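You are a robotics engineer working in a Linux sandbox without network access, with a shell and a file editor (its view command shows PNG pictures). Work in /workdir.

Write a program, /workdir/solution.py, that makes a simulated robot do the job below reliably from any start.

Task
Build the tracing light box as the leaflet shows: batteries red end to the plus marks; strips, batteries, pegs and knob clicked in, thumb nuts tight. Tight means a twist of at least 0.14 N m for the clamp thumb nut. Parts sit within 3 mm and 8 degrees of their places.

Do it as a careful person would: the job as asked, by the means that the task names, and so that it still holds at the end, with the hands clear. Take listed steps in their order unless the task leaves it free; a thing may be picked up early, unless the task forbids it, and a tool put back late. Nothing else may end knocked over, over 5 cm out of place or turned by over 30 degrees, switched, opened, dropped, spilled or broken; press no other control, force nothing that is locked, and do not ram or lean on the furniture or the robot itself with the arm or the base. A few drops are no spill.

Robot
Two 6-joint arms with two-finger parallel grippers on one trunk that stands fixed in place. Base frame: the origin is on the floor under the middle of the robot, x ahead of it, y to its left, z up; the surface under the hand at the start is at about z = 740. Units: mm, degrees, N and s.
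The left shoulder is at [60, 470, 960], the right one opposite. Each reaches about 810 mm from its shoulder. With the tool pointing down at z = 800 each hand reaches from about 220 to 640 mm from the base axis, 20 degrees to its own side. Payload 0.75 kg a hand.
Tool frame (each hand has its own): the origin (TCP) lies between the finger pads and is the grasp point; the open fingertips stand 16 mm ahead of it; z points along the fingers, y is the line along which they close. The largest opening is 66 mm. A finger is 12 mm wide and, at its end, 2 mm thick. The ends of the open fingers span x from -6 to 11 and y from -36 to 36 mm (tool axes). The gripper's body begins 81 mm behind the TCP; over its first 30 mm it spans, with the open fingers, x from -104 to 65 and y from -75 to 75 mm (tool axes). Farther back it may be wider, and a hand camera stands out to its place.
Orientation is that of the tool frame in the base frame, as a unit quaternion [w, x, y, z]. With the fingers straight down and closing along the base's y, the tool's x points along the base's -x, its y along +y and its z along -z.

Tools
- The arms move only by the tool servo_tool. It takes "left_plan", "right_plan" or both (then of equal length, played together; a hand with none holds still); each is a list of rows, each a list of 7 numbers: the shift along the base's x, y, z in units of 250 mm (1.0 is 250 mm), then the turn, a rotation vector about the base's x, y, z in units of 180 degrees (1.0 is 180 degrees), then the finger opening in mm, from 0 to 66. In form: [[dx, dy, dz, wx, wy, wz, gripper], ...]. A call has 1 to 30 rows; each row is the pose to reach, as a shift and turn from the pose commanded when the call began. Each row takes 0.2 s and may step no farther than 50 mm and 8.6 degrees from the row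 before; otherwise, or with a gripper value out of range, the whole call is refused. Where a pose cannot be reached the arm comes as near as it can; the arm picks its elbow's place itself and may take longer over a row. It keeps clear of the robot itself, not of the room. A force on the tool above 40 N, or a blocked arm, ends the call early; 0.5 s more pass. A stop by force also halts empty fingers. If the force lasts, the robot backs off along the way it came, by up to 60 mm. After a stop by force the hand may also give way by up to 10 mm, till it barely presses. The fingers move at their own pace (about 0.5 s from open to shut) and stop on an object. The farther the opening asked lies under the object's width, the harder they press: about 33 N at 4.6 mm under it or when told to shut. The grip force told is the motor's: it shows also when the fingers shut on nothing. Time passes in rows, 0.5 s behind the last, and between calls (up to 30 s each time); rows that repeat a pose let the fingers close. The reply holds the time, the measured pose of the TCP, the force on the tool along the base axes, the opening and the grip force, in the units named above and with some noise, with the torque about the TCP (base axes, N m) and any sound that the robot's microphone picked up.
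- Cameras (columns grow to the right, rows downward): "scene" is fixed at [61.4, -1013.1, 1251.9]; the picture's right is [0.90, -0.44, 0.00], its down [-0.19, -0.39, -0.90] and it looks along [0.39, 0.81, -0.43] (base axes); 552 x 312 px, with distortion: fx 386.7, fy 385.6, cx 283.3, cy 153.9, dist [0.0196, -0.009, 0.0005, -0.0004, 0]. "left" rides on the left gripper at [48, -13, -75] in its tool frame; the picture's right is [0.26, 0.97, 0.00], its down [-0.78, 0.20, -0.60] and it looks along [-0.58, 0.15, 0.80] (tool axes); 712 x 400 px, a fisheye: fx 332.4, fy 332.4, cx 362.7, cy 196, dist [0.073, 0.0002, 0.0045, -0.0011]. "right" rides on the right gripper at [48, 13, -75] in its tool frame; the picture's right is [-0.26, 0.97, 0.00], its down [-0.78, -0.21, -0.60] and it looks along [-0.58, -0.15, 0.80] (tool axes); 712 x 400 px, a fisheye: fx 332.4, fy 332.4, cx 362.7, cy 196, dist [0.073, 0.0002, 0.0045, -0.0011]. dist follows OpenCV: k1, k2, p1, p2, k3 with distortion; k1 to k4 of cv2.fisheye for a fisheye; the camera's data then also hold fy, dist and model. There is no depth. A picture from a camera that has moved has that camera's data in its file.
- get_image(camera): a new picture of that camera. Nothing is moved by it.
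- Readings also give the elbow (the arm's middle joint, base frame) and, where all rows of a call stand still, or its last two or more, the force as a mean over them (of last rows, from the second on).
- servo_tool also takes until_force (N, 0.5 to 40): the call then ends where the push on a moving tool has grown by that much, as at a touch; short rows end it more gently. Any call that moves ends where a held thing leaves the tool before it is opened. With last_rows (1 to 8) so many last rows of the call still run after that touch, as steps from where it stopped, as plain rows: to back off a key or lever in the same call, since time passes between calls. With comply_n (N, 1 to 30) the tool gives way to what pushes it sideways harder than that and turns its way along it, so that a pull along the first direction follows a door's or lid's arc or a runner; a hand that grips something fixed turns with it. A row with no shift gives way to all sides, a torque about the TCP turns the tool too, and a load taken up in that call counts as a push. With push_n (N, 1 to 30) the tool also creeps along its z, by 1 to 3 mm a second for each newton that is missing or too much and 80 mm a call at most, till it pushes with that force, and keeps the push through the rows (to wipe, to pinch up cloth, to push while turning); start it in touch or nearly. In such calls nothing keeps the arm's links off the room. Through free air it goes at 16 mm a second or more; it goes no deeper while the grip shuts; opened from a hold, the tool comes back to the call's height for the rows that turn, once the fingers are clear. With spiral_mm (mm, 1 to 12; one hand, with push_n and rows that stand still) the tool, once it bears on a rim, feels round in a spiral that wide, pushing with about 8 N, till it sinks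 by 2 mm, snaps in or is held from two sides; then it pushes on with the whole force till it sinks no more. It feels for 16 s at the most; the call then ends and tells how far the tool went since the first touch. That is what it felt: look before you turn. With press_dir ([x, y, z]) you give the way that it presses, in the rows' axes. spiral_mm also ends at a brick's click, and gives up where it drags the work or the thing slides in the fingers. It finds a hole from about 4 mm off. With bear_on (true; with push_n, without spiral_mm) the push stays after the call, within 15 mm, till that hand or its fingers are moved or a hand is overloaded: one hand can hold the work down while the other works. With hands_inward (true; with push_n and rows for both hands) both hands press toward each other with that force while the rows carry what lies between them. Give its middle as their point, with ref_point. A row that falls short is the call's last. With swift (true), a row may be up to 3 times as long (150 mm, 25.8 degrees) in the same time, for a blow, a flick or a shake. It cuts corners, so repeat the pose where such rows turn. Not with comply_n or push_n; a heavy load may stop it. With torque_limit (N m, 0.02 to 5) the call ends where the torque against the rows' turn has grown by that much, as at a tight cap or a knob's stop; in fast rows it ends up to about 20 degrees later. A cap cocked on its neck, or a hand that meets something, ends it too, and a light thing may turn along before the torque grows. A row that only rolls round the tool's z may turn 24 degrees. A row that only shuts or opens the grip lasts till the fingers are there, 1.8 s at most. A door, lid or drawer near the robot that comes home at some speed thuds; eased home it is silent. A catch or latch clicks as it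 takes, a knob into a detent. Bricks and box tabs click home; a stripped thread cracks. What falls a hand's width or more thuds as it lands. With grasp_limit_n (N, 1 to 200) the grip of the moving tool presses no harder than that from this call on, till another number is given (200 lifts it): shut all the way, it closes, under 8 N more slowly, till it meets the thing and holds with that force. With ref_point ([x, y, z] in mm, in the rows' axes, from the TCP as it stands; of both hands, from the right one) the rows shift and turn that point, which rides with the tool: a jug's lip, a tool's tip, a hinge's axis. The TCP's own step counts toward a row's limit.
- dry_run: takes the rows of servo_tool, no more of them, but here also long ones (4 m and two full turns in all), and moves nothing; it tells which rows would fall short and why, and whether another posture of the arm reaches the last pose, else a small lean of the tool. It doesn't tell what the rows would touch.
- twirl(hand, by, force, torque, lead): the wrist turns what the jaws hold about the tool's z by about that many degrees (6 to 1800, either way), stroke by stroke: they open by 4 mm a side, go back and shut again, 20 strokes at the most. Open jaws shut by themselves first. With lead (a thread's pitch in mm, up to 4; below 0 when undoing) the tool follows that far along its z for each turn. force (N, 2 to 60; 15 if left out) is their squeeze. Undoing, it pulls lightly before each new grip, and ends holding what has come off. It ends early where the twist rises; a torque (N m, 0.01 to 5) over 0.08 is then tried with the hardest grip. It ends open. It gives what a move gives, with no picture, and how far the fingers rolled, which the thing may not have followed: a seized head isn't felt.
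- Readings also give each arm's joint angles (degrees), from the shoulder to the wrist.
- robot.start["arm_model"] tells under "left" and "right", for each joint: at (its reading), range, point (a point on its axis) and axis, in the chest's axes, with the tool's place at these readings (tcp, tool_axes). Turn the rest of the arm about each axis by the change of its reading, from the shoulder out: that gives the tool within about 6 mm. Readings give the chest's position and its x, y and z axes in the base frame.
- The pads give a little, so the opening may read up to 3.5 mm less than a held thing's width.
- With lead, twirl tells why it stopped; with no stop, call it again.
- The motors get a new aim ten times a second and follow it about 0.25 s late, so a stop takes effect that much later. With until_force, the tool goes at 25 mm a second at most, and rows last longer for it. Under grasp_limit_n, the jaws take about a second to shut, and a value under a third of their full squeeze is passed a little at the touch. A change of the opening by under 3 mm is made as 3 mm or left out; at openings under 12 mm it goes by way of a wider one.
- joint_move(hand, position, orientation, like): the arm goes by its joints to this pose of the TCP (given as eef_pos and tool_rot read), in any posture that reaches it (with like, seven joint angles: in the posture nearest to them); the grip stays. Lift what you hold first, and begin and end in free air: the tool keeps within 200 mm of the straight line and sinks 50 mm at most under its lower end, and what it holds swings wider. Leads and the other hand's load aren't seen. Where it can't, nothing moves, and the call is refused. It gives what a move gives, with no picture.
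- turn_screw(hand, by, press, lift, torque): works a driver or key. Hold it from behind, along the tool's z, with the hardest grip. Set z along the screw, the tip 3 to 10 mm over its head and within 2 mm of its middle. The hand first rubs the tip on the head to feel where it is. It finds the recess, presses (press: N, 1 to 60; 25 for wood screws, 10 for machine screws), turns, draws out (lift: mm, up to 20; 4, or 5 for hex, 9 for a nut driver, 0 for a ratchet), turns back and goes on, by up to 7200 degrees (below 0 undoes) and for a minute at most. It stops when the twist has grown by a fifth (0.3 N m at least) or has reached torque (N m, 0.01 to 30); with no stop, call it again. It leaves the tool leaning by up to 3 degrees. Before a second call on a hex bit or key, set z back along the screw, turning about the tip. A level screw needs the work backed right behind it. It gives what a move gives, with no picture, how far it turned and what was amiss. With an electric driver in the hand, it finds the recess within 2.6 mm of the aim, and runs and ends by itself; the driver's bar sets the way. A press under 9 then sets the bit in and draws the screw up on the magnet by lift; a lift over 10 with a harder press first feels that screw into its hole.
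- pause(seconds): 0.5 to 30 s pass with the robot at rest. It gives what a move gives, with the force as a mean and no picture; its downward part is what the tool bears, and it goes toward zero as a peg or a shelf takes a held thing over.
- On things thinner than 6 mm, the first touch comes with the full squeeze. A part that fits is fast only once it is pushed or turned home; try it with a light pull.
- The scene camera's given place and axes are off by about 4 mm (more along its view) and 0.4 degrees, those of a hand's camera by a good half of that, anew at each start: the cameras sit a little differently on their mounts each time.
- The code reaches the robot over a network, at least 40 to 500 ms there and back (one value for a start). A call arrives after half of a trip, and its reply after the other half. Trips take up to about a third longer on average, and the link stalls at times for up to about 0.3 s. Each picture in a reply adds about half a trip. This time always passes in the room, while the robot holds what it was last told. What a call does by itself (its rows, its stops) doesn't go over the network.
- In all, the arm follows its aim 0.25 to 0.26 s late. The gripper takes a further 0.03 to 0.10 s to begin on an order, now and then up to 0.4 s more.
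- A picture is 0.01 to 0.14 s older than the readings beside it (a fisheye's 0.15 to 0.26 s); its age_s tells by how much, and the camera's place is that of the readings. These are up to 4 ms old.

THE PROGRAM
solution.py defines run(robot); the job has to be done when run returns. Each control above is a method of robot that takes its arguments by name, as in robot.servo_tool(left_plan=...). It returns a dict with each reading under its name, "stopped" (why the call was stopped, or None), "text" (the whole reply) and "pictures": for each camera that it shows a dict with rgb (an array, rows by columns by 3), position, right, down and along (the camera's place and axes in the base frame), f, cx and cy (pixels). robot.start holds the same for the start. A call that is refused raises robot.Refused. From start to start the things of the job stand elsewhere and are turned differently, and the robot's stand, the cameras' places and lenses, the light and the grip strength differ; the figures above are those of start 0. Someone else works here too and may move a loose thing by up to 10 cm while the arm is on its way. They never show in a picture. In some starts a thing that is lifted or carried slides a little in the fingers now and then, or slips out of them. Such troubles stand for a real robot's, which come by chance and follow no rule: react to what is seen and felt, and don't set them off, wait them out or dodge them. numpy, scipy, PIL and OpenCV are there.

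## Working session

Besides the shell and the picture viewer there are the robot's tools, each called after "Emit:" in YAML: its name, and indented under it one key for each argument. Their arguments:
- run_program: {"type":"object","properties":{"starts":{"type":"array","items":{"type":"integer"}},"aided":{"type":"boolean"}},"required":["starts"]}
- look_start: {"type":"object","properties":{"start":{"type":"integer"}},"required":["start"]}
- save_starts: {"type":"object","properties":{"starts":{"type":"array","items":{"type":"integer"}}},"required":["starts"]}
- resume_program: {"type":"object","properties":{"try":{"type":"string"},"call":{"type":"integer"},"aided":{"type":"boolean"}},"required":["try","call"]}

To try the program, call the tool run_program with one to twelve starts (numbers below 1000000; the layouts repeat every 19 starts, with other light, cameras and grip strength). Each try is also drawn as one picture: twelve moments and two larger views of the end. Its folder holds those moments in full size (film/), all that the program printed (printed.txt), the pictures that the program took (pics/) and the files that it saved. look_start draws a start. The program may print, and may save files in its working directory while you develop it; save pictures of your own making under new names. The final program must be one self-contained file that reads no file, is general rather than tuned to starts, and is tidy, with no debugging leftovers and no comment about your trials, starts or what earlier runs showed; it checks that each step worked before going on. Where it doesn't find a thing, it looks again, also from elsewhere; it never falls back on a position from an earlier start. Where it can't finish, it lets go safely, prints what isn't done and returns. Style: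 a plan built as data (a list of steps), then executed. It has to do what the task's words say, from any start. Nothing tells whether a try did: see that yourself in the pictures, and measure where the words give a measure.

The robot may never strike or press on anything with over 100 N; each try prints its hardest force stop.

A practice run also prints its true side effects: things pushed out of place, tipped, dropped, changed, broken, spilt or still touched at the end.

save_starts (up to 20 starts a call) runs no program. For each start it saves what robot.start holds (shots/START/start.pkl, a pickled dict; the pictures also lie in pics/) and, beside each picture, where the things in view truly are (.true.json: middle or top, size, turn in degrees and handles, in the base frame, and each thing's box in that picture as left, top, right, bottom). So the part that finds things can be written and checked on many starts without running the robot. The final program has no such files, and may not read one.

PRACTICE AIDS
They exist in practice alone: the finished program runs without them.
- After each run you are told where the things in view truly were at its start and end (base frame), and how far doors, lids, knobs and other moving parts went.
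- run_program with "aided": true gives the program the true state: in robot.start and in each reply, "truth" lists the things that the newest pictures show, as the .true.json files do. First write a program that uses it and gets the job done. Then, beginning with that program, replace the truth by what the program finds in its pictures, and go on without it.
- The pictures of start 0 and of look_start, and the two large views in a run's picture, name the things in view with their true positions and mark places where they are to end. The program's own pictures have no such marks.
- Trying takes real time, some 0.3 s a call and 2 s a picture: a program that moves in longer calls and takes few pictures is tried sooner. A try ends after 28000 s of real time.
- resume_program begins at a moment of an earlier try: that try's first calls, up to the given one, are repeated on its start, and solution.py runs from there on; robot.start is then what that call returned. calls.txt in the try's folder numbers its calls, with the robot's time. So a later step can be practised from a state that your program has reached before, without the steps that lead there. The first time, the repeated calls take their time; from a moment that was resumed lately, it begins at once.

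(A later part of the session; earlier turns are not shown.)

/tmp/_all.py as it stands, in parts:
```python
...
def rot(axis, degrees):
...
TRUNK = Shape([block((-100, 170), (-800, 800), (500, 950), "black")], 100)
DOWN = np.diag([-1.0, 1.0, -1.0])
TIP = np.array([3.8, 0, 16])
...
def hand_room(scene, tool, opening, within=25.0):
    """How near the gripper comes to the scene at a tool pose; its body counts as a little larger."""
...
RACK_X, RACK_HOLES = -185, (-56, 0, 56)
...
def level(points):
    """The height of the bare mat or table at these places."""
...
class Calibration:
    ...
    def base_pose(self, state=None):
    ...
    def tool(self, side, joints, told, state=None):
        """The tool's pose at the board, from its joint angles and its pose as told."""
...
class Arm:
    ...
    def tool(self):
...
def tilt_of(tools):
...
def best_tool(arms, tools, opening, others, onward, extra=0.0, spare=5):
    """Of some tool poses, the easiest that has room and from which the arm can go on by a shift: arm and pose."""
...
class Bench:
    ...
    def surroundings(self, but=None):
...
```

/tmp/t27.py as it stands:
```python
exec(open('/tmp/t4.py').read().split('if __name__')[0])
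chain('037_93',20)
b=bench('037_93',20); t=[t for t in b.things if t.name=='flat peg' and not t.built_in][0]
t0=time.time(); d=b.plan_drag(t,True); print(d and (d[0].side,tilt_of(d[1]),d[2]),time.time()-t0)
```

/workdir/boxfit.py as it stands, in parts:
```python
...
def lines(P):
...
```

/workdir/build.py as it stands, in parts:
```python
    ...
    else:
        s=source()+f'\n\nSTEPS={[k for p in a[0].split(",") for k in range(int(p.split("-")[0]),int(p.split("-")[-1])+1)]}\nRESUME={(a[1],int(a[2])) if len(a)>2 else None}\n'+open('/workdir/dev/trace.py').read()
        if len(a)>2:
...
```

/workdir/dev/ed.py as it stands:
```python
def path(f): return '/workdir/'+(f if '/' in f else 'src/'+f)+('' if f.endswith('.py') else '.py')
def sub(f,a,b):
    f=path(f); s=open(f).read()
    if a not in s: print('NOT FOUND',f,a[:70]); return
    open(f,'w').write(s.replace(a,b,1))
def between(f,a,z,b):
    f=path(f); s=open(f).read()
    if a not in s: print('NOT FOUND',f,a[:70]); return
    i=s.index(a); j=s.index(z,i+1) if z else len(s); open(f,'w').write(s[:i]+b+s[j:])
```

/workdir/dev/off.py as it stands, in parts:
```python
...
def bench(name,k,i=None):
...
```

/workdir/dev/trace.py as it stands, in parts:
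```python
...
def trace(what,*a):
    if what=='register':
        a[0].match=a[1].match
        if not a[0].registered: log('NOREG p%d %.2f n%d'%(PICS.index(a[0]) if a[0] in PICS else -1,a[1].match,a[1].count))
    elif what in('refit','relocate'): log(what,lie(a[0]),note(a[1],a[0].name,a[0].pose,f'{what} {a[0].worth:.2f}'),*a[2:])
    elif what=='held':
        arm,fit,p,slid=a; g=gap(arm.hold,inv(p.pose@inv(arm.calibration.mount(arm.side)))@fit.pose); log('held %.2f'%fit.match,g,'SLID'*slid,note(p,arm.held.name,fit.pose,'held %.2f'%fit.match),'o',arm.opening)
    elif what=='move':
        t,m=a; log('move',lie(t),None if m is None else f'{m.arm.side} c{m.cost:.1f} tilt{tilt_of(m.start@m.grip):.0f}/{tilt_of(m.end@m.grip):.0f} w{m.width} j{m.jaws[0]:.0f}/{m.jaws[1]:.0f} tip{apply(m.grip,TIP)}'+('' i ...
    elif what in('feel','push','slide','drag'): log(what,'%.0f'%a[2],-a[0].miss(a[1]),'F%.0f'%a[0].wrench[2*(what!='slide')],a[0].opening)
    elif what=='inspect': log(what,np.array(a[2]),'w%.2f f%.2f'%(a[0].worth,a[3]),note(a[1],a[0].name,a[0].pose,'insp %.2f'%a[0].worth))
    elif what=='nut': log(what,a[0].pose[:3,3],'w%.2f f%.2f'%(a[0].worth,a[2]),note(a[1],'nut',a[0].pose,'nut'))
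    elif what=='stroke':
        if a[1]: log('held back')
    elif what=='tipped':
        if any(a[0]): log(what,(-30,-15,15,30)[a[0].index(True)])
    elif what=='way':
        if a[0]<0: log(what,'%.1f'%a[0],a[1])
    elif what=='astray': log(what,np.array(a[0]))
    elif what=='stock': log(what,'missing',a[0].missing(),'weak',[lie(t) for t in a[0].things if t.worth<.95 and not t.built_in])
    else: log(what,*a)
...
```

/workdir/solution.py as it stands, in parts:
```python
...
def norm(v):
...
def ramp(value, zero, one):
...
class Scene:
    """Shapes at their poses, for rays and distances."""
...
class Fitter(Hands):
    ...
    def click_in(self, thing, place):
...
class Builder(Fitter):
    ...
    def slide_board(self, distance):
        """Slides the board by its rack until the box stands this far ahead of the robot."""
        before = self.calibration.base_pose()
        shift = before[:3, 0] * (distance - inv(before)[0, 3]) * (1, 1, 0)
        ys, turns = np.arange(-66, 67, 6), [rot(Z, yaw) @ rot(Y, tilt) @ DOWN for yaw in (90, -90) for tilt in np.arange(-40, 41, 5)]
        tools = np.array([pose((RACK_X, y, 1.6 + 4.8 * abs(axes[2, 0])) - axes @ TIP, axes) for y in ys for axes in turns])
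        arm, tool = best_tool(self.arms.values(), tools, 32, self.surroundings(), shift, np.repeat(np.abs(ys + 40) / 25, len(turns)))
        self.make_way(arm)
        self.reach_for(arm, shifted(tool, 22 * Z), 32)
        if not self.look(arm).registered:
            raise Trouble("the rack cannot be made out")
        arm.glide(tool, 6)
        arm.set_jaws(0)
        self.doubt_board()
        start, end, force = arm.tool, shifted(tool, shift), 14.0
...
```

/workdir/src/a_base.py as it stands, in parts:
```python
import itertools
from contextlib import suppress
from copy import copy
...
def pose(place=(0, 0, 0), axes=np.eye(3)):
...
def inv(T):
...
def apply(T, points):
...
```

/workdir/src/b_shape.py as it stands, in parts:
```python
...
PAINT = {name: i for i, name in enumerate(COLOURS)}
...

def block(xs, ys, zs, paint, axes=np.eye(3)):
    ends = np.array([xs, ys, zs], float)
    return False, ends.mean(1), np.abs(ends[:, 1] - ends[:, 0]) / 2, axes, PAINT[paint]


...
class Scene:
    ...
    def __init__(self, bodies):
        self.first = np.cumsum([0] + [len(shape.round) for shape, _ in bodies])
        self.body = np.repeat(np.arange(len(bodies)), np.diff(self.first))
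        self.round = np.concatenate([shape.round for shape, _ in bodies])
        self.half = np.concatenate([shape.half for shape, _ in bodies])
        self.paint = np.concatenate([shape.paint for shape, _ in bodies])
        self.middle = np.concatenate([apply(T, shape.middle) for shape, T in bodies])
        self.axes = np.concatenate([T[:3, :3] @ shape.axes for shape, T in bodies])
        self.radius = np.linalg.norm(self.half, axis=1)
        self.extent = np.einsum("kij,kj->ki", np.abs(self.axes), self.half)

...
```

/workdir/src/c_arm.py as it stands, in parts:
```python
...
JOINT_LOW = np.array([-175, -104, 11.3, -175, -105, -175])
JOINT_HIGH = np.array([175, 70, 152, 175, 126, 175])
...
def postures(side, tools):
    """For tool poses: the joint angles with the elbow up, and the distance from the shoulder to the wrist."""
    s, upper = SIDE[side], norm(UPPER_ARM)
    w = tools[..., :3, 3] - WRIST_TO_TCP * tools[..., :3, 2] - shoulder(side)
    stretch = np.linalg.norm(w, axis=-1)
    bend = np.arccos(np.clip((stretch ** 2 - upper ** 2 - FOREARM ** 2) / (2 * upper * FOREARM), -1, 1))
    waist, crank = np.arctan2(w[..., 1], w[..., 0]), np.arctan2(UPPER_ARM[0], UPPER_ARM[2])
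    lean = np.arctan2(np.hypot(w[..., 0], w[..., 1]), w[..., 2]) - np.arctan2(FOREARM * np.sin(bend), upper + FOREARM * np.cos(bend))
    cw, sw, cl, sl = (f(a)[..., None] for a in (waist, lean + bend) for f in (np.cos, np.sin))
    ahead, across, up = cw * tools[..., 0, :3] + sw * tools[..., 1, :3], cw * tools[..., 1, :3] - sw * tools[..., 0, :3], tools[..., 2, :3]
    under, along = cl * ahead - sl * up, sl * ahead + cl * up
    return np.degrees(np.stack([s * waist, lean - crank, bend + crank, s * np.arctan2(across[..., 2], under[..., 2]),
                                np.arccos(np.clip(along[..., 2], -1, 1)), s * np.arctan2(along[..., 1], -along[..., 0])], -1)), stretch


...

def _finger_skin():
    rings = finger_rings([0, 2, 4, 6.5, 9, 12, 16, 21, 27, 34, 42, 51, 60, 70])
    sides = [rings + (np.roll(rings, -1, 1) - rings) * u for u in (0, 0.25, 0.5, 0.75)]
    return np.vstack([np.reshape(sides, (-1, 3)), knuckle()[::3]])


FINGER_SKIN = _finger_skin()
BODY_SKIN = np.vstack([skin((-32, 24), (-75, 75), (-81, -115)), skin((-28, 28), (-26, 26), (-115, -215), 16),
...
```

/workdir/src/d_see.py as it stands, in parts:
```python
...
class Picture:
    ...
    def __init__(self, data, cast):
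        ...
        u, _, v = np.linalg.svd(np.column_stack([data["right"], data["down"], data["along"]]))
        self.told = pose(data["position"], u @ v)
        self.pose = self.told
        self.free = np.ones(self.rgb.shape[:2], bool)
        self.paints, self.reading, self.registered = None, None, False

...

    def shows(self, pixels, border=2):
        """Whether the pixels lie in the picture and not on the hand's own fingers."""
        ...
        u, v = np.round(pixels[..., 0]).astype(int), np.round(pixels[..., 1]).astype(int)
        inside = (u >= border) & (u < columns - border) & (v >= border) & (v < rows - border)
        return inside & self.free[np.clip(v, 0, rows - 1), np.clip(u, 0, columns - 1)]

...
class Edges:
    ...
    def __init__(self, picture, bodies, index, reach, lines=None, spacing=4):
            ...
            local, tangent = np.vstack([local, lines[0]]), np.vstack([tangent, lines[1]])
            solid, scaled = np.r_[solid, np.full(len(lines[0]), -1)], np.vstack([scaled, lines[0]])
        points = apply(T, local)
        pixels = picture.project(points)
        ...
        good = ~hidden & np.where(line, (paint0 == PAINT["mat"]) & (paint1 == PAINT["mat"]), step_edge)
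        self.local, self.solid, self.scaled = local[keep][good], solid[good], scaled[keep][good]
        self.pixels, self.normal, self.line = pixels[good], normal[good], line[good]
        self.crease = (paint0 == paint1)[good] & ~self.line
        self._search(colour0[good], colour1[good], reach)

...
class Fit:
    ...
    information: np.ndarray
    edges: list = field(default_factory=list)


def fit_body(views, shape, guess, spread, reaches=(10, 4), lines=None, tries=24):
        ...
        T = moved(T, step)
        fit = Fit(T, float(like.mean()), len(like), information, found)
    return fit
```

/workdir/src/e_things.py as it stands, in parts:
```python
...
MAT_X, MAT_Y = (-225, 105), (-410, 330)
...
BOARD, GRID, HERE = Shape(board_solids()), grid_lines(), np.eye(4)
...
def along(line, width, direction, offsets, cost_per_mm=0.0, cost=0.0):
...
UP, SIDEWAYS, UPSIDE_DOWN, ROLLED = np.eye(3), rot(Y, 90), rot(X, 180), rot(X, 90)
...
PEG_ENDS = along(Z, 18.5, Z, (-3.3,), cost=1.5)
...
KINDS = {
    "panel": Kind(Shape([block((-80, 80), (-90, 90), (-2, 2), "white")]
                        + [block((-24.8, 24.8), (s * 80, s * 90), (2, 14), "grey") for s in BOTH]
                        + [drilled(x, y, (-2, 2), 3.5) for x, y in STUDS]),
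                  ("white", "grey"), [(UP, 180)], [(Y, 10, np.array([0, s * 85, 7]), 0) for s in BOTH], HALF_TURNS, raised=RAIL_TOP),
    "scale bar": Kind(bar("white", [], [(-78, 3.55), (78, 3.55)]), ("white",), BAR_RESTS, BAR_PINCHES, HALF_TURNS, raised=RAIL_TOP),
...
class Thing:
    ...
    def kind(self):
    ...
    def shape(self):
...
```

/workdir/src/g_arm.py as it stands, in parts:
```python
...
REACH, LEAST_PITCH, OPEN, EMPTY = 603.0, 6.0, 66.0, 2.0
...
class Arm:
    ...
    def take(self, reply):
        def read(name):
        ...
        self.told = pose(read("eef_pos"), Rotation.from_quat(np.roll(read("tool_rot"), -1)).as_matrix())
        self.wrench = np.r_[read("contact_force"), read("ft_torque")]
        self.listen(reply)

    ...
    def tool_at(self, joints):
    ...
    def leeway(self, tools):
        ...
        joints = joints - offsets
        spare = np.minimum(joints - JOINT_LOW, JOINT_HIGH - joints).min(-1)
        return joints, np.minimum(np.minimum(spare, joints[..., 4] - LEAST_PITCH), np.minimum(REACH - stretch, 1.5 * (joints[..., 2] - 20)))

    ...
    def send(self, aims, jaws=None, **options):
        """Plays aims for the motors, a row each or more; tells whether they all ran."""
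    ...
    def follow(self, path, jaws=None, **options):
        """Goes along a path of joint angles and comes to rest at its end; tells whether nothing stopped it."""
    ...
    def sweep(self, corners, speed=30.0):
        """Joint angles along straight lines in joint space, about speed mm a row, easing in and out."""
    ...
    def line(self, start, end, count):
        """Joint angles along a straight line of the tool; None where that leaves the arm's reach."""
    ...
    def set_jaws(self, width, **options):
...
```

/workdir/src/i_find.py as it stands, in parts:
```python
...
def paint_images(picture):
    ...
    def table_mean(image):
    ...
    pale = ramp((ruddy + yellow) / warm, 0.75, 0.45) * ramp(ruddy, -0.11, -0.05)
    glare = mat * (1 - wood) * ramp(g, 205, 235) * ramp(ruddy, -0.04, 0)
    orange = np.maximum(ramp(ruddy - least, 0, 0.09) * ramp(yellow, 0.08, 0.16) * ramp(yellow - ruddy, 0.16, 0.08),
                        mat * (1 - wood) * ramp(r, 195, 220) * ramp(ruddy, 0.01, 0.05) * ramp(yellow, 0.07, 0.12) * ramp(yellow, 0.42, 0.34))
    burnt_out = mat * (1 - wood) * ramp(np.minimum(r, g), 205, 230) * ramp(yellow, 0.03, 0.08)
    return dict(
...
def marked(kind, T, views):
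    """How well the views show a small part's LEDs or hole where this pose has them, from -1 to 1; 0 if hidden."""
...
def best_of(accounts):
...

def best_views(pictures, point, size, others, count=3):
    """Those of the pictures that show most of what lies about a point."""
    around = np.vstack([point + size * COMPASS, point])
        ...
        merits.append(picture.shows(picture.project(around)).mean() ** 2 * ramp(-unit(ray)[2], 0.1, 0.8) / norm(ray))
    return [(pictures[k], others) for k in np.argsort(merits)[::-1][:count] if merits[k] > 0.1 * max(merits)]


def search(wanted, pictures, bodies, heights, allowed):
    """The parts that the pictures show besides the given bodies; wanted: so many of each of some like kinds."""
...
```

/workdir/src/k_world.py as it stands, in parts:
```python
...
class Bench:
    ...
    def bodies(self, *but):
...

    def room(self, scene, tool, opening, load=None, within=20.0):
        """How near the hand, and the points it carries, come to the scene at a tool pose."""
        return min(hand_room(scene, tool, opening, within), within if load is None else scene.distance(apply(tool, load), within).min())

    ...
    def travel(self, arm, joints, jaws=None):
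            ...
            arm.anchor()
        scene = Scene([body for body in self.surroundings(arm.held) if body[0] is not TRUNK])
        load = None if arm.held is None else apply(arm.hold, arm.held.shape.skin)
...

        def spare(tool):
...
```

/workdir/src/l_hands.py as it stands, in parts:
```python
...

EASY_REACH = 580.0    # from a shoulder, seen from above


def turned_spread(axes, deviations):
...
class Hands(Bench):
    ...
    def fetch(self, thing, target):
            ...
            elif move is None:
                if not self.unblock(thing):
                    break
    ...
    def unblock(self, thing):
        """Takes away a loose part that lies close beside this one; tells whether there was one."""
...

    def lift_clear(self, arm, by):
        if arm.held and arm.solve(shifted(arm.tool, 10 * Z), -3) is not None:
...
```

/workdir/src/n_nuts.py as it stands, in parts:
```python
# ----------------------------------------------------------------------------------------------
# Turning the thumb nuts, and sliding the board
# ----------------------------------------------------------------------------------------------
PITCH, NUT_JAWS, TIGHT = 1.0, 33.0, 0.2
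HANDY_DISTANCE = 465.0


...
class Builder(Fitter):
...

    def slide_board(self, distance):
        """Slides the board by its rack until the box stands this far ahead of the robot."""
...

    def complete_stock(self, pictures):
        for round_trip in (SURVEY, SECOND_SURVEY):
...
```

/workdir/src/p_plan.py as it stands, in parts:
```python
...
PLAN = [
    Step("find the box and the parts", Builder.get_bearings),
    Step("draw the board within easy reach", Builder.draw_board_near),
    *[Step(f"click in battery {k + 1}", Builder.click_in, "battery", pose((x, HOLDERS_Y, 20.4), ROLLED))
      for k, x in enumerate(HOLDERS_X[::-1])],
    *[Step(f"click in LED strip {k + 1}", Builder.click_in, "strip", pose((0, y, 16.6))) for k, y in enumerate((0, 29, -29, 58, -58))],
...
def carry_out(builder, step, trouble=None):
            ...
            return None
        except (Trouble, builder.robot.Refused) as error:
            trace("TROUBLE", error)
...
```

```bash
cd /workdir; cat > /tmp/e.py <<'EOF'
from ed import *
import re
s=open('/workdir/src/n_nuts.py').read()
a=s.index('    def slide_board'); z=s.index('    def complete_stock')
slide=s[a:z]
s=s[:a]+s[z:]
s=s.replace('HANDY_DISTANCE = 465.0\n','').replace('# Turning the thumb nuts, and sliding the board','# Turning the thumb nuts; beginning and ending the job')
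open('/workdir/src/n_nuts.py','w').write(s)
sub('l_hands.py','''    def lift_clear(self''',slide+'''    def slide_for(self, thing):
        """Slides the board nearer still for a part on its far side, or back for one on its near side; tells whether it did."""
        distance = HANDY_DISTANCE - 50 * (thing.pose[0, 3] > 0)
        if level(thing.pose[:3, 3]) < 0 or abs(inv(self.calibration.base_pose())[0, 3] - distance) < 25:
            return False
        self.slide_board(distance)
        return True

    def lift_clear(self''')
sub('l_hands.py','''if not self.unblock(thing):''','''if not (self.unblock(thing) or self.slide_for(thing)):''')
sub('l_hands.py','''EASY_REACH = 580.0    # from a shoulder, seen from above
''','''EASY_REACH = 580.0        # from a shoulder, seen from above
HANDY_DISTANCE = 465.0    # of the box ahead of the robot, so that the arms reach all of it
''')
sub('b_shape.py','''        self.body = np.repeat(np.arange(len(bodies)), np.diff(self.first))
''','')
sub('b_shape.py','''def block(xs, ys, zs, paint, axes=np.eye(3)):''','''def block(xs, ys, zs, paint):''')
sub('b_shape.py','''ends[:, 0]) / 2, axes, PAINT''','''ends[:, 0]) / 2, np.eye(3), PAINT''')
sub('d_see.py','''        self.told = pose(data["position"], u @ v)
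        self.pose = self.told
''','''        self.pose = pose(data["position"], u @ v)
''')
sub('d_see.py','''    def shows(self, pixels, border=2):''','''    def shows(self, pixels):''')
sub('d_see.py','''(u >= border) & (u < columns - border) & (v >= border) & (v < rows - border)''','''(u >= 2) & (u < columns - 2) & (v >= 2) & (v < rows - 2)''')
sub('d_see.py','''            solid, scaled = np.r_[solid, np.full(len(lines[0]), -1)], np.vstack([scaled, lines[0]])
''','''            solid = np.r_[solid, np.full(len(lines[0]), -1)]
''')
sub('d_see.py','''        self.local, self.solid, self.scaled = local[keep][good], solid[good], scaled[keep][good]
        self.pixels, self.normal, self.line = pixels[good], normal[good], line[good]
''','''        self.local, self.pixels, self.normal, self.line = local[keep][good], pixels[good], normal[good], line[good]
''')
sub('d_see.py','''    edges: list = field(default_factory=list)
''','')
sub('d_see.py','''len(like), information, found)''','''len(like), information)''')
sub('g_arm.py','''        self.wrench = np.r_[read("contact_force"), read("ft_torque")]
''','')
sub('dev/trace.py','''a[0].wrench[2''','''a[0].reply[a[0].side+'_contact_force'][2''')
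sub('i_find.py','''size, others, count=3):
    """Those of the pictures that''','''size, others):
    """Up to three of the pictures, those that''')
sub('i_find.py','''[::-1][:count] if''','''[::-1][:3] if''')
sub('k_world.py','''load=None, within=20.0):''','''load=None):''')
sub('k_world.py','''min(hand_room(scene, tool, opening, within), within if load is None else scene.distance(apply(tool, load), within).min())''',
'''min(hand_room(scene, tool, opening, 20), 20 if load is None else scene.distance(apply(tool, load), 20).min())''')
sub('p_plan.py','''except (Trouble, builder.robot.Refused) as error:''','''except (Trouble, ValueError, builder.robot.Refused) as error:''')
sub('a_base.py','''import itertools
from contextlib''','''"""Builds the tracing light box in the leaflet's order.

The board and the parts are found by fitting their shapes to the hand cameras' pictures; each picture of the board
also corrects what is known of the arms' errors. A part is taken with a grip that suits its place, if need be after
being laid down another way, felt into its guides, pressed until it clicks, and looked at. The plan is at the end.
"""

import itertools
from contextlib''')
EOF
./py /tmp/e.py; python dev/unused.py; grep -n "options" src/g_arm.py; grep -n "set_jaws(.*=\|follow(.*=" src/*.py; awk 'length>134 {print FILENAME": "FNR": "$0}' src/*.py
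```

```text
2658 lines; longest [140, 141, 142, 143, 147, 148, 152, 157] over 140: 7 over 130: 38
103:    def send(self, aims, jaws=None, **options):
109:            count = int(max(norm(step[:3]) / 44, norm(step[3:]) / 7.8) / (3 if options.get("swift") else 1)) + 1
115:            self.take(self.robot.servo_tool(**{self.side + "_plan": plan}, **options))
136:    def follow(self, path, jaws=None, **options):
139:        return self.send(aims + [aims[-1]] * 2 + [self.aim(path[-1], 0.3 * way)], jaws, **options)
180:    def set_jaws(self, width, **options):
181:        self.send([self.command] * 2, width, **options)
src/g_arm.py:136:    def follow(self, path, jaws=None, **options):
src/l_hands.py:167:        arm.follow(arm.sweep([max(steps, key=lambda joints: hand_room(scene, arm.tool_at(joints), OPEN, 5))], 8))
src/c_arm.py: 51:     ahead, across, up = cw * tools[..., 0, :3] + sw * tools[..., 1, :3], cw * tools[..., 1, :3] - sw * tools[..., 0, :3], tools[..., 2, :3]
src/c_arm.py: 54:                                 np.arccos(np.clip(along[..., 2], -1, 1)), s * np.arctan2(along[..., 1], -along[..., 0])], -1)), stretch
src/e_things.py: 113:                 ("brass",), [(UP, 0), (SIDEWAYS, 360), (UPSIDE_DOWN, 0)], along(X, 20.6, Z, (1.5,)) + along(Z, 13, Z, (0,)), SPINS, True),
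src/e_things.py: 115:                       ("orange",), [(SIDEWAYS, 360), (UPSIDE_DOWN, 0)], along(X, 12, Z, (0,)) + PEG_ENDS, SPINS, True, sockets=PEG_SOCKETS),
src/e_things.py: 116:     "flat peg": Kind(Shape([block((-3.5, 3.5), (-8.8, 8.8), (-5.9, 5.9), "orange"), block((-2.6, 2.6), (-2.9, 2.9), (-12.7, -5.9), "orange")]),
src/g_arm.py: 67:         return joints, np.minimum(np.minimum(spare, joints[..., 4] - LEAST_PITCH), np.minimum(REACH - stretch, 1.5 * (joints[..., 2] - 20)))
src/i_find.py: 42:                         mat * (1 - wood) * ramp(r, 195, 220) * ramp(ruddy, 0.01, 0.05) * ramp(yellow, 0.07, 0.12) * ramp(yellow, 0.42, 0.34))
src/i_find.py: 51:         led=ramp(yellow - table * table_mean(yellow), 0.04, 0.12) * ramp(ruddy, 0.14, 0.08) * ramp(ruddy, -0.1, -0.05) * ramp(g, 120, 160),
src/i_find.py: 349:         if worth > 0.62 and (Scene(others).distance(apply(fit.pose, KINDS[name].shape.skin)) < -1.2).mean() < 0.15 + 0.2 * bool(like.sockets):
src/j_plan.py: 32:     like = (np.einsum("gij,ij->g", tools[:, :3, :3], grip[:3, :3]) > 2.97) & (np.linalg.norm(tools[:, :3, 3] - grip[:3, 3], axis=1) < 8)
src/j_plan.py: 82:     costs = np.array([np.maximum(ease(arm, tools, opening, spare), ease(arm, shifted(tools, onward), opening, 2)) + extra for arm in arms])
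src/j_plan.py: 227:     places = np.array([(x, y, 3.0) for x in np.arange(MAT_X[0] + 25, MAT_X[1] - 20, 8) for y in np.arange(MAT_Y[0] + 25, MAT_Y[1] - 20, 8)])
src/j_plan.py: 244:             room = scene.distance(outline, 30).min() if kind.shape.size > 20 else scene.distance(T[None, :3, 3], 45)[0] - kind.shape.size
src/k_world.py: 8:                      right=[(140, -30), (-60, -150), (-230, 0), (-230, -200), (-230, -400), (-60, -380), (-60, -580), (170, -560), (170, -380), (150, -220)])
src/k_world.py: 165:             over = [] if rise is None else [self.raised(arm, end, places[:, 2].max() + rise - z) for end, z in zip(ends, places[:, 2])]
src/k_world.py: 166:             best = max(best, (min(spare(arm.tool_at(way)) for way in arm.sweep(over + [joints], 8)), over), key=lambda option: option[0])
src/k_world.py: 224:                 self.things += search(wanted, pictures, [(BOARD, HERE)] + self.bodies(), self.heights, allowed & ~np.any(near, axis=0))
src/l_hands.py: 36:         if kind.shape.size < 20 or len(kind.rests) > 1 and worth < 1.22 - 0.2 * bool(kind.raised) or kind.pitch and marked(kind, fit.pose, views) < 0.3:
src/l_hands.py: 41:         thing.ambiguous = any(worth > thing.worth - 0.06 and angle(other.pose[:3, 2], fit.pose[:3, 2]) > 35 for worth, other in accounts)
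src/l_hands.py: 337:         poses = np.array([set_down(thing.kind, spot, rot(Z, turn) @ rot(np.cross(Z, ahead), raised) @ held[:3, :3]) for raised, spot, turn in ways])
src/l_hands.py: 338:         costs = np.array([way[0] / 4 + 10 * ramp(scene.distance(apply(T, thing.shape.skin[::3]), 15).min(), 15, 0) for way, T in zip(ways, poses)])
src/p_plan.py: 18:     *[Step(f"click in LED strip {k + 1}", Builder.click_in, "strip", pose((0, y, 16.6))) for k, y in enumerate((0, 29, -29, 58, -58))],
```

```bash
cd /workdir; cat > /tmp/e.py <<'EOF'
from ed import *
sub('g_arm.py','def follow(self, path, jaws=None, **options):','def follow(self, path, jaws=None):')
sub('g_arm.py','0.3 * way)], jaws, **options)','0.3 * way)], jaws)')
sub('g_arm.py','''def set_jaws(self, width, **options):
        self.send([self.command] * 2, width, **options)''','''def set_jaws(self, width):
        self.send([self.command] * 2, width)''')
sub('c_arm.py','''    ahead, across, up = cw * tools[..., 0, :3] + sw * tools[..., 1, :3], cw * tools[..., 1, :3] - sw * tools[..., 0, :3], tools[..., 2, :3]
''','''    x, y, up = np.moveaxis(tools[..., :3, :3], -2, 0)
    ahead, across = cw * x + sw * y, cw * y - sw * x
''')
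sub('c_arm.py','''    return np.degrees(np.stack([s * waist, lean - crank, bend + crank, s * np.arctan2(across[..., 2], under[..., 2]),
                                np.arccos(np.clip(along[..., 2], -1, 1)), s * np.arctan2(along[..., 1], -along[..., 0])], -1)), stretch
''','''    joints = [s * waist, lean - crank, bend + crank, s * np.arctan2(across[..., 2], under[..., 2]),
              np.arccos(np.clip(along[..., 2], -1, 1)), s * np.arctan2(along[..., 1], -along[..., 0])]
    return np.degrees(np.stack(joints, -1)), stretch
''')
sub('e_things.py','''(UPSIDE_DOWN, 0)], along(X, 20.6, Z, (1.5,))''','''(UPSIDE_DOWN, 0)],
                along(X, 20.6, Z, (1.5,))''')
sub('e_things.py','''(UPSIDE_DOWN, 0)], along(X, 12, Z, (0,)) + PEG_ENDS''','''(UPSIDE_DOWN, 0)],
                      along(X, 12, Z, (0,)) + PEG_ENDS''')
sub('e_things.py','''"orange"), block((-2.6, 2.6)''','''"orange"),
                            block((-2.6, 2.6)''')
sub('g_arm.py','''        spare = np.minimum(joints - JOINT_LOW, JOINT_HIGH - joints).min(-1)
        return joints, np.minimum(np.minimum(spare, joints[..., 4] - LEAST_PITCH), np.minimum(REACH - stretch, 1.5 * (joints[..., 2] - 20)))''',
'''        spare = np.minimum(joints - JOINT_LOW, JOINT_HIGH - joints).min(-1)
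        return joints, np.min([spare, joints[..., 4] - LEAST_PITCH, REACH - stretch, 1.5 * (joints[..., 2] - 20)], axis=0)''')
sub('i_find.py','''    glare = mat * (1 - wood) * ramp''','''    open_mat = mat * (1 - wood)
    glare = open_mat * ramp''')
sub('i_find.py','''mat * (1 - wood) * ramp(r, 195, 220) * ramp(ruddy, 0.01, 0.05) * ramp''','''open_mat * ramp(r, 195, 220) * ramp(ruddy, 0.01, 0.05) * ramp''')
sub('i_find.py','''burnt_out = mat * (1 - wood) * ''','''burnt_out = open_mat * ''')
sub('i_find.py','''        led=ramp(yellow - table * table_mean(yellow), 0.04, 0.12) * ramp(ruddy, 0.14, 0.08) * ramp(ruddy, -0.1, -0.05) * ramp(g, 120, 160),''',
'''        led=(ramp(yellow - table * table_mean(yellow), 0.04, 0.12) * ramp(ruddy, 0.14, 0.08) * ramp(ruddy, -0.1, -0.05)
             * ramp(g, 120, 160)),''')
sub('i_find.py','''        if worth > 0.62 and (Scene(others).distance(apply(fit.pose, KINDS[name].shape.skin)) < -1.2).mean() < 0.15 + 0.2 * bool(like.sockets):''',
'''        buried = (Scene(others).distance(apply(fit.pose, KINDS[name].shape.skin)) < -1.2).mean()
        if worth > 0.62 and buried < 0.15 + 0.2 * bool(like.sockets):''')
sub('j_plan.py','''    like = (np.einsum("gij,ij->g", tools[:, :3, :3], grip[:3, :3]) > 2.97) & (np.linalg.norm(tools[:, :3, 3] - grip[:3, 3], axis=1) < 8)
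''','''    like = np.einsum("gij,ij->g", tools[:, :3, :3], grip[:3, :3]) > 2.97
    like &= np.linalg.norm(tools[:, :3, 3] - grip[:3, 3], axis=1) < 8
''')
sub('j_plan.py','''opening, 2)) + extra for arm in arms])''','''opening, 2)) + extra
                      for arm in arms])''')
sub('j_plan.py','''MAT_X[1] - 20, 8) for y in np.arange(MAT_Y[0] + 25''','''MAT_X[1] - 20, 8)
                       for y in np.arange(MAT_Y[0] + 25''')
sub('j_plan.py','''            room = scene.distance(outline, 30).min() if kind.shape.size > 20 else scene.distance(T[None, :3, 3], 45)[0] - kind.shape.size
''','''            room = (scene.distance(outline, 30).min() if kind.shape.size > 20
                    else scene.distance(T[None, :3, 3], 45)[0] - kind.shape.size)
''')
sub('k_world.py','''(-60, -380), (-60, -580), (170''','''(-60, -380),
                            (-60, -580), (170''')
sub('k_world.py','''            over = [] if rise is None else [self.raised(arm, end, places[:, 2].max() + rise - z) for end, z in zip(ends, places[:, 2])]
            best = max(best, (min(spare(arm.tool_at(way)) for way in arm.sweep(over + [joints], 8)), over), key=lambda option: option[0])
''','''            over = [self.raised(arm, end, places[:, 2].max() + rise - z) for end, z in zip(ends, places[:, 2]) if rise is not None]
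            least = min(spare(arm.tool_at(way)) for way in arm.sweep(over + [joints], 8))
            best = best_of([best, (least, over)])
''')
sub('k_world.py','''                self.things += search(wanted, pictures, [(BOARD, HERE)] + self.bodies(), self.heights, allowed & ~np.any(near, axis=0))''',
'''                cells = allowed & ~np.any(near, axis=0)
                self.things += search(wanted, pictures, [(BOARD, HERE)] + self.bodies(), self.heights, cells)''')
sub('l_hands.py','''        if kind.shape.size < 20 or len(kind.rests) > 1 and worth < 1.22 - 0.2 * bool(kind.raised) or kind.pitch and marked(kind, fit.pose, views) < 0.3:''',
'''        if (kind.shape.size < 20 or len(kind.rests) > 1 and worth < 1.22 - 0.2 * bool(kind.raised)
                or kind.pitch and marked(kind, fit.pose, views) < 0.3):''')
sub('l_hands.py','''fit.pose[:3, 2]) > 35 for worth, other in accounts)''','''fit.pose[:3, 2]) > 35
                              for worth, other in accounts)''')
sub('l_hands.py','''@ held[:3, :3]) for raised, spot, turn in ways])''','''@ held[:3, :3])
                          for raised, spot, turn in ways])''')
sub('l_hands.py','''.min(), 15, 0) for way, T in zip(ways, poses)])''','''.min(), 15, 0)
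                          for way, T in zip(ways, poses)])''')
sub('p_plan.py','''pose((0, y, 16.6))) for k, y''','''pose((0, y, 16.6)))
      for k, y''')
sub('c_arm.py','def _finger_skin():','def finger_skin():')
sub('c_arm.py','= _finger_skin()','= finger_skin()')
EOF
./py /tmp/e.py; python dev/unused.py; python build.py 0-23; ./py /tmp/t27.py
cat >> /tmp/slide_test.py <<'EOF'
EOF
python build.py 19-20 037_start77 19
cat >> solution.py <<'EOF'
_run=run
def _far(b,thing,place):
    b.slide_board(HANDY_DISTANCE-50); Builder.click_in(b,thing,place)
def _back(b,thing,place):
    b.slide_board(HANDY_DISTANCE); Builder.click_in(b,thing,place)
PLAN[19].action=_far; PLAN[20].action=_back
EOF
```

```text
2678 lines; longest [133, 133, 133, 133, 133, 134, 134, 134] over 140: 0 over 130: 18
037_93 20 flat peg [-205.8  -25.1    3.4] t90
    left c13.3 tilt10/8 w18.5 j32/26 tip[-1.   0.2 -3.3] LAY[-72. 303.] t90 lean18 on8.7 0.9s 129
    left c8.7 tilt50/40 w18.0 j31/31 tip[1.3 0.  1.5] 0.9s 129
('left', np.float64(0.0), array([ -0., -90.,   0.])) 0.1428227424621582
resume at call 757
```

Emit:
resume_program:
  try: "037_start77"
  call: 757

```text
start 77: the program ran to its end; ended at 1952 s after 62 calls; force stops 0; side effects: none; picture: runs/039_start77/film.png
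truly, at the start (base frame, mm): diffuser panel middle [515.0, 215.0, 765.0], turned -90.0 degrees; peg bar middle [385.0, 215.0, 761.0], turned -90.0 degrees; scale bar middle [325.0, 215.0, 761.0], turned -90.0 degrees; battery middle [437.0, -309.0, 756.0], turned 114.0 degrees; battery middle [358.0, -199.0, 756.0], turned 163.0 degrees; battery middle [320.0, -290.0, 756.0], turned -24.0 degrees; battery middle [440.0, -479.0, 747.0], turned -133.0 degrees; led strip middle [485.0, -207.0, 755.0], turned -90.0 degrees; led strip middle [550.0, -297.0, 755.0], turned -136.0 degrees; led strip middle [555.0, -413.0, 755.0], turned 154.0 degrees; led strip middle [630.0, -367.0, 746.0], turned 93.0 degrees; clamp thumb nut middle [346.0, 96.0, 755.0], turned -172.0 degrees; clamp thumb nut middle [290.0, 143.0, 755.0], turned -5.0 degrees; clamp thumb nut middle [355.0, -44.0, 755.0], turned -76.0 degrees; clamp thumb nut middle [300.0, -82.0, 755.0], turned 23.0 degrees; flat peg middle [290.0, 64.0, 753.0], turned -75.0 degrees
truly, at the end (base frame, mm): diffuser panel middle [423.0, -27.0, 787.0], turned -91.0 degrees; peg bar middle [491.0, -28.0, 786.0], turned -91.0 degrees; scale bar middle [352.0, -26.0, 786.0], turned -91.0 degrees; battery middle [424.0, -162.0, 770.0], turned -91.0 degrees; battery middle [454.0, -163.0, 770.0], turned -91.0 degrees; battery middle [394.0, -162.0, 770.0], turned -92.0 degrees; battery middle [484.0, -163.0, 770.0], turned -91.0 degrees; clamp thumb nut middle [492.0, 50.0, 796.0], turned -106.0 degrees; clamp thumb nut middle [490.0, -106.0, 796.0], turned 20.0 degrees; clamp thumb nut middle [352.0, -104.0, 796.0], turned 123.0 degrees; flat peg middle [209.0, 51.0, 753.0], turned -76.0 degrees; round peg middle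 [491.0, -28.0, 793.0], turned -161.0 degrees; flat peg middle [492.0, 12.0, 793.0], turned 89.0 degrees; dimmer knob middle [498.0, -230.0, 757.0], turned 161.0 degrees; light box case middle [421.0, -70.0, 773.0], turned -91.0 degrees; light box project board middle [362.0, -66.0, 749.0], turned -91.0 degrees
FAILED 20 click in flat peg 2 there is no room for the fingers
```

```bash
cd /workdir; ./lg 039_77 19 20 | cut -c1-150
```

```text
1822#757 ===== 19 click in flat peg 1
1834#762 slide 14 [48.3 -1.9 -0.4] F17 20.0
1835#763 slide 14 [42.5 -5.3 -0.6] F15 20.0
1837#764 slide 15 [38.6 -7.7 -0.5] F18 20.3
1838#765 slide 18 [37.4 -8.3 -0.2] F18 20.3
1840#766 slide 14 [24. -7.2 -0.2] F12 20.0
1841#767 slide 17 [24. -7.1 -0.1] F16 20.0
1842#768 slide 20 [23.7 -7.1 -0.1] F18 20.0
1844#769 slide 15 [8. -5.7 0.1] F10 20.0
1858#779 settled [46.5 8.4 0. ] 0.20970899404907278
1858#779 board [422.4 -32.8 748.8] -1.612721894268143
1858#779 move flat peg [-152. 60.1 3.9] t90 w1.16 left c11.1 tilt0/0 w18.0 j31/31 tip[-1. 0. -0.] LAY[-72. 303.] t90 lean0 on9
1870#782 refit flat peg [-150.8 60.7 3.2] t90 w1.29 p3 m0.67
1875#784 miss [-0. -0.6 -0.2]
1882#788 held 0.57 [0.2 -0. 0.4 -0. -2.4 0.1] p4 m0.73 o 16.8
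1890#794 refit flat peg [-72.7 303.7 3.4] t89 w1.32 p5 m0.77
1890#794 move flat peg [-72.7 303.7 3.4] t89 w1.32 left c9.2 tilt49/40 w18.0 j31/31 tip[1.3 0. 1.5]
1895#796 refit flat peg [-73.2 303.4 3.4] t90 w1.24 p6 m0.77
1899#798 miss [-0.3 -0.1 -0.2]
1910#803 held 0.69 [-0.6 0.2 1. -0.1 -2.7 0.2] p7 m0.71 o 16.8
1915#805 feel 0 [1.1 0.3 5.2] F2 16.8
1916#806 feel 0 [1.2 0.2 4.8] F3 16.8
1922#807 feel 3 [0.5 0.7 4.6] F2 16.8
1928#808 feel 4 [0.4 0.7 4.2] F2 16.8
1934#809 feel 5 [0.8 0.9 4. ] F4 16.8
1934#810 held 0.65 [-0.4 0.1 0.1 -0. -2.7 0.1] p8 m0.71 o 16.8
1938#811 push 8 [1.5 0.7 3.7] F6 16.8
1941#812 push 13 [1.4 0.9 2.3] F10 16.8
1944#813 > heard: snap
1944#813 push 19 [0.2 1.4 -1.8] F13 16.8
1952#819 inspect [0.3 0.1 4.2] w1.36 f0.71 p9 m0.74
1952#819 ===== 20 click in flat peg 2
1952#819 TROUBLE there is no room for the fingers
1952#819 TROUBLE there is no room for the fingers
1952#819 TROUBLE there is no room for the fingers
1952#819 TROUBLE there is no room for the fingers
1952#819 TROUBLE there is no room for the fingers
1952#819 TROUBLE there is no room for the fingers
1952#819 TROUBLE there is no room for the fingers
```

View /workdir/runs/039_start77/film.png

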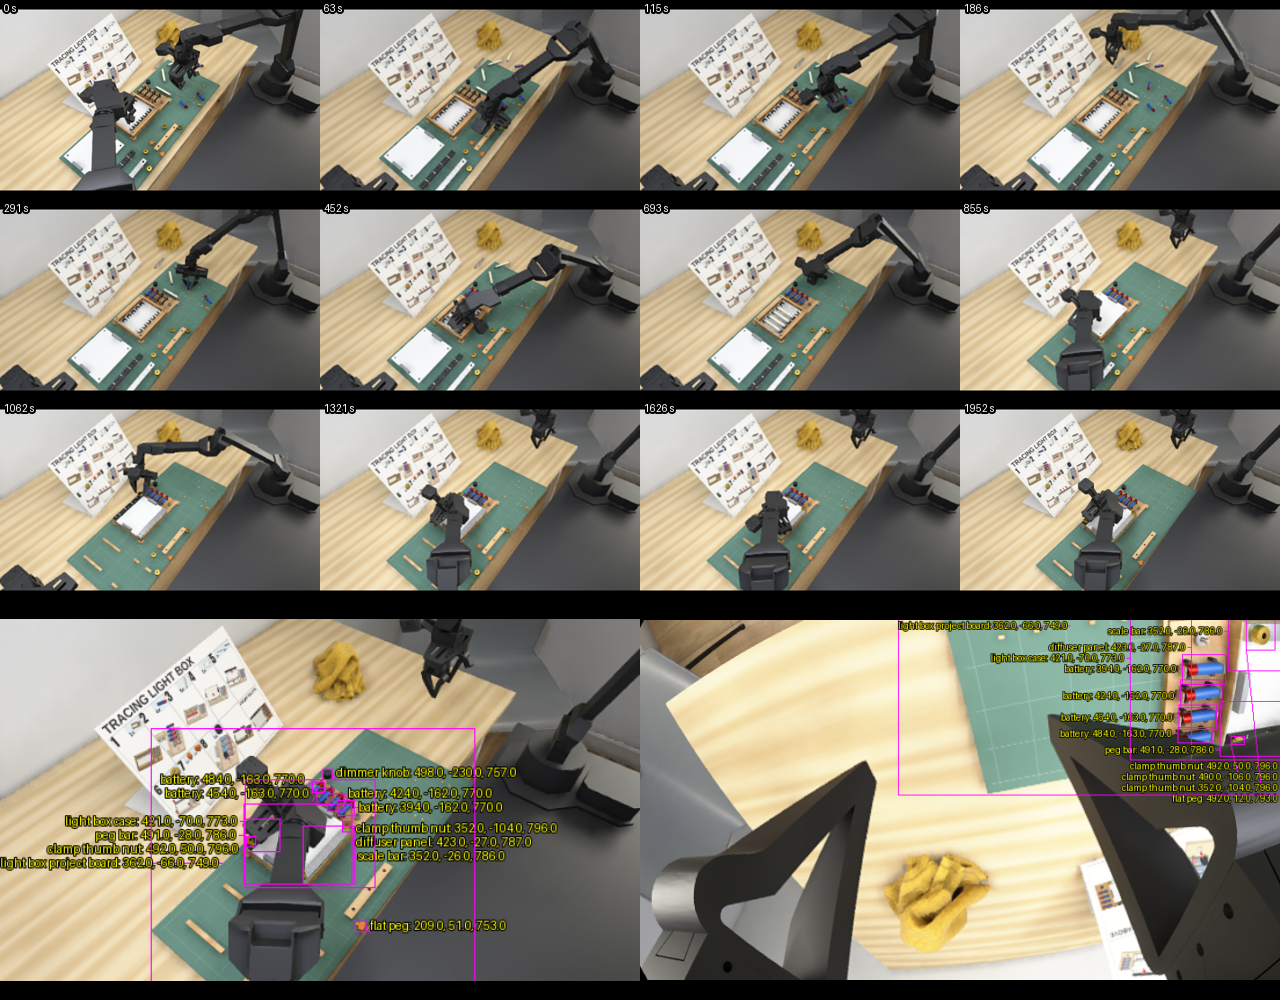

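```bash
cd /workdir; tail -2 runs/039_start77/calls.txt; python build.py 0-23; cat > /tmp/t30.py <<'EOF'
from off import *
b=bench('039_77',20)
before=b.calibration.base_pose(); shift=before[:3,0]*(465-inv(before)[0,3])*(1,1,0)
ys, turns = np.arange(-66, 67, 6), [rot(Z, yaw) @ rot(Y, tilt) @ DOWN for yaw in (90, -90) for tilt in np.arange(-40, 41, 5)]
tools = np.array([pose((RACK_X, y, 1.6 + 4.8 * abs(axes[2, 0])) - axes @ TIP, axes) for y in ys for axes in turns])
for name,others in (('all',b.surroundings()),('no trunk',[x for x in b.surroundings() if x[0] is not TRUNK])):
    try: arm,tool=best_tool(b.arms.values(),tools,32,others,shift,np.repeat(np.abs(ys+40)/25,len(turns))); print(name,arm.side,tool[:3,3],tilt_of(tool))
    except Trouble as e: print(name,e)
EOF
./py /tmp/t30.py; grep -h -i "robot itself\|own body\|trunk\|chest " runs/*/log.txt | cut -d' ' -f2- | cut -c1-170 | sort | uniq -c | sort -rn | head
```

```text
818 1951.7 s servo_tool
819 1951.8 s get_image
all there is no room for the fingers
no trunk right [-185.   -38.2   17.6] 0.0
```

```bash
cd /workdir; cat > /tmp/e.py <<'EOF'
from ed import *
sub('l_hands.py','''        arm, tool = best_tool(self.arms.values(), tools, 32, self.surroundings(), shift,''','''        arm, tool = best_tool(self.arms.values(), tools, 32, self.on_table(), shift,''')
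sub('k_world.py','''        scene = Scene([body for body in self.surroundings(arm.held) if body[0] is not TRUNK])''','''        scene = Scene(self.on_table(arm.held))''')
sub('k_world.py','''    def room(self, scene''','''    def on_table(self, but=None):
        return [body for body in self.surroundings(but) if body[0] is not TRUNK]

    def room(self, scene''')
EOF
./py /tmp/e.py; python build.py 20-23 039_start77 20
cat >> solution.py <<'EOF'
def _back(b,thing,place):
    assert b.slide_for(thing); Builder.click_in(b,thing,place)
PLAN[20].action=_back
EOF
```

```text
resume at call 819
```

Emit:
resume_program:
  try: "039_start77"
  call: 819

```text
start 77: the program ran to its end; ended at 2157 s after 107 calls; force stops 0; side effects: none; picture: runs/040_start77/film.png
truly, at the start (base frame, mm): diffuser panel middle [515.0, 215.0, 765.0], turned -90.0 degrees; peg bar middle [385.0, 215.0, 761.0], turned -90.0 degrees; scale bar middle [325.0, 215.0, 761.0], turned -90.0 degrees; battery middle [437.0, -309.0, 756.0], turned 114.0 degrees; battery middle [358.0, -199.0, 756.0], turned 163.0 degrees; battery middle [320.0, -290.0, 756.0], turned -24.0 degrees; battery middle [440.0, -479.0, 747.0], turned -133.0 degrees; led strip middle [485.0, -207.0, 755.0], turned -90.0 degrees; led strip middle [550.0, -297.0, 755.0], turned -136.0 degrees; led strip middle [555.0, -413.0, 755.0], turned 154.0 degrees; led strip middle [630.0, -367.0, 746.0], turned 93.0 degrees; clamp thumb nut middle [346.0, 96.0, 755.0], turned -172.0 degrees; clamp thumb nut middle [290.0, 143.0, 755.0], turned -5.0 degrees; clamp thumb nut middle [355.0, -44.0, 755.0], turned -76.0 degrees; clamp thumb nut middle [300.0, -82.0, 755.0], turned 23.0 degrees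; flat peg middle [290.0, 64.0, 753.0], turned -75.0 degrees
truly, at the end (base frame, mm): diffuser panel middle [508.0, -20.0, 787.0], turned -92.0 degrees; peg bar middle [576.0, -22.0, 786.0], turned -92.0 degrees; scale bar middle [438.0, -18.0, 786.0], turned -92.0 degrees; battery middle [507.0, -155.0, 770.0], turned -91.0 degrees; battery middle [537.0, -156.0, 770.0], turned -92.0 degrees; battery middle [477.0, -154.0, 770.0], turned -93.0 degrees; battery middle [567.0, -157.0, 770.0], turned -92.0 degrees; clamp thumb nut middle [579.0, 56.0, 796.0], turned -107.0 degrees; clamp thumb nut middle [441.0, 60.0, 796.0], turned 45.0 degrees; clamp thumb nut middle [574.0, -100.0, 796.0], turned 19.0 degrees; clamp thumb nut middle [436.0, -96.0, 796.0], turned 122.0 degrees; flat peg middle [575.0, -62.0, 793.0], turned 88.0 degrees; round peg middle [576.0, -22.0, 793.0], turned -162.0 degrees; flat peg middle [578.0, 18.0, 793.0], turned 88.0 degrees; dimmer knob middle [444.0, -153.0, 773.0], turned 155.0 degrees
done
```

```bash
cd /workdir; ./lg 040_77 20 23 | cut -c1-130 | grep -v "feel\|push \|held"; cp -r src bak/src_040; python build.py final; grep -n "trace" solution.py; python dev/unused.py; tail -42 solution.py
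```

```text
1952#819 ===== 20 click in flat peg 2
1962#821 > right hand out of reach, approached as far as the arm can: row 20 (row 20: the arm would meet the robot's body; short b
1970#827 slide 17 [-42.6 -2.3 -0.9] F-18 20.0
1971#828 slide 16 [-35.9 2.1 -0.7] F-15 20.0
1972#829 slide 19 [-35.8 2.1 -0.7] F-22 20.0
1974#830 slide 14 [-20.1 3. -0.2] F-15 20.0
1975#831 slide 17 [-20. 3. -0.3] F-20 20.0
1977#832 slide 18 [-14.3 5.4 -0.5] F-17 20.0
1978#833 slide 21 [-14.3 5.4 -0.5] F-21 20.0
1980#834 slide 15 [1.8 2.8 -0.2] F-15 20.0
1994#844 settled [-44.1 -3.9 -0. ] 0.30623770466614203
1994#844 board [466. -29.8 748.9] -2.028754090990997
1994#844 move flat peg [-218.4 73. 4. ] t90 w1.22 right c11.4 tilt2/0 w18.0 j31/31 tip[1. 0. 0.] LAY[-40. -337.] t90 lean0 on9
1998#846 refit flat peg [-217.6 73.4 3.1] t90 w1.36 p3 m0.56
2002#848 miss [-0.2 1.5 0.8]
2022#859 refit flat peg [-38.5 -338.7 3.5] t90 w1.29 p5 m0.69
2022#859 move flat peg [-38.5 -338.7 3.5] t90 w1.29 right c9.6 tilt40/50 w18.0 j31/31 tip[1.5 0. 1.3]
2027#861 refit flat peg [-38.7 -338.2 3.4] t89 w1.31 p6 m0.55
2032#863 miss [1. 0.1 -0.2]
2071#876 > heard: snap
2078#882 inspect [2.1 0.6 1. ] w1.35 f0.72 p9 m0.51
2078#882 ===== 21 click on the knob
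2078#882 move knob [77.8 -201.7 8.1] t1 w1.27 right c0.2 tilt1/0 w22 j35/35 tip[0. -0. -4.]
2085#884 refit knob [78.7 -201.9 7.5] t2 w1.41 p10 m0.59
2089#886 miss [-0.8 -0.2 -0.3]
2112#897 > heard: snap
2119#903 inspect [0.4 -0.1 1.6] w1.27 f0.82 p13 m0.59
2128#908 slide 17 [-37.6 -0.4 -0.4] F-21 20.0
2130#909 slide 16 [-31.5 4.3 -0.2] F-18 20.0
2131#910 slide 18 [-27.5 6.8 -0.2] F-20 20.3
2132#911 slide 21 [-27.3 6.9 -0.4] F-20 20.3
2134#912 slide 23 [-26.6 7.2 -0.4] F-23 20.3
2135#913 slide 17 [-8.4 6.1 0.1] F-15 20.0
2137#914 slide 20 [-8.3 6.1 -0.1] F-23 20.3
2138#915 slide 17 [3.4 5.8 0.1] F-19 20.0
2152#925 settled [-40.8 -4.9 -0. ] 0.5731833334912938
2152#925 board [507.4 -26.8 748.7] -2.5524211929799354
2152#925 ===== 23 take the hands away
1760:        if arm.held is None and arm.opening > 60 and np.trace(spread[:3, :3]) > 0.03:
1951:    return max(twins(kind, T), key=lambda twin: np.trace(twin[:3, :3].T @ like[:3, :3]))
2681 lines; longest [133, 133, 133, 133, 133, 134, 134, 134] over 140: 0 over 130: 17
    *[Step(f"click in flat peg {k + 1}", Builder.click_in, "flat peg", pose((70, y, 47.3))) for k, y in enumerate((40, -40))],
    Step("click on the knob", Builder.click_in, "knob", pose((SHAFT_X, HOLDERS_Y, 24))),
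    Step("push the board back", Builder.push_board_back),
    Step("take the hands away", Builder.clear_hands),
]
TRIES = 7


def carry_out(builder, step, trouble=None):
    """Does one step, beginning anew after a trouble; gives the last trouble if it could not be done."""
    builder.begun, builder.watchful = None, builder.home is not None
    for arm in builder.arms.values():
        arm.shunned = {}
    for _ in range(TRIES):
        try:
            if trouble:
                builder.recover(builder.begun)
            if step.part is None:
                step.action(builder)
                return None
            thing, builder.last_move = builder.choose(step.part, step.place), None
            step.action(builder, thing, step.place)
            thing.pose, thing.built_in = step.place, True
            builder.renew_landmark()
            return None
        except (Trouble, ValueError, builder.robot.Refused) as error:
            trouble = error
            if builder.last_move:
                shun(builder.last_move.arm, step.part, builder.last_move.grip)
    return trouble


def run(robot):
    builder = Builder(robot)
    for k, step in enumerate(PLAN):
        trouble = carry_out(builder, step)
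        if trouble:
            for last in PLAN[-2:]:
                carry_out(builder, last, trouble)
            print(f"Stopped, as {trouble}. Not done: " + "; ".join(left.title for left in PLAN[k:-2] or [step]))
            return
    print("The light box is built.")
```

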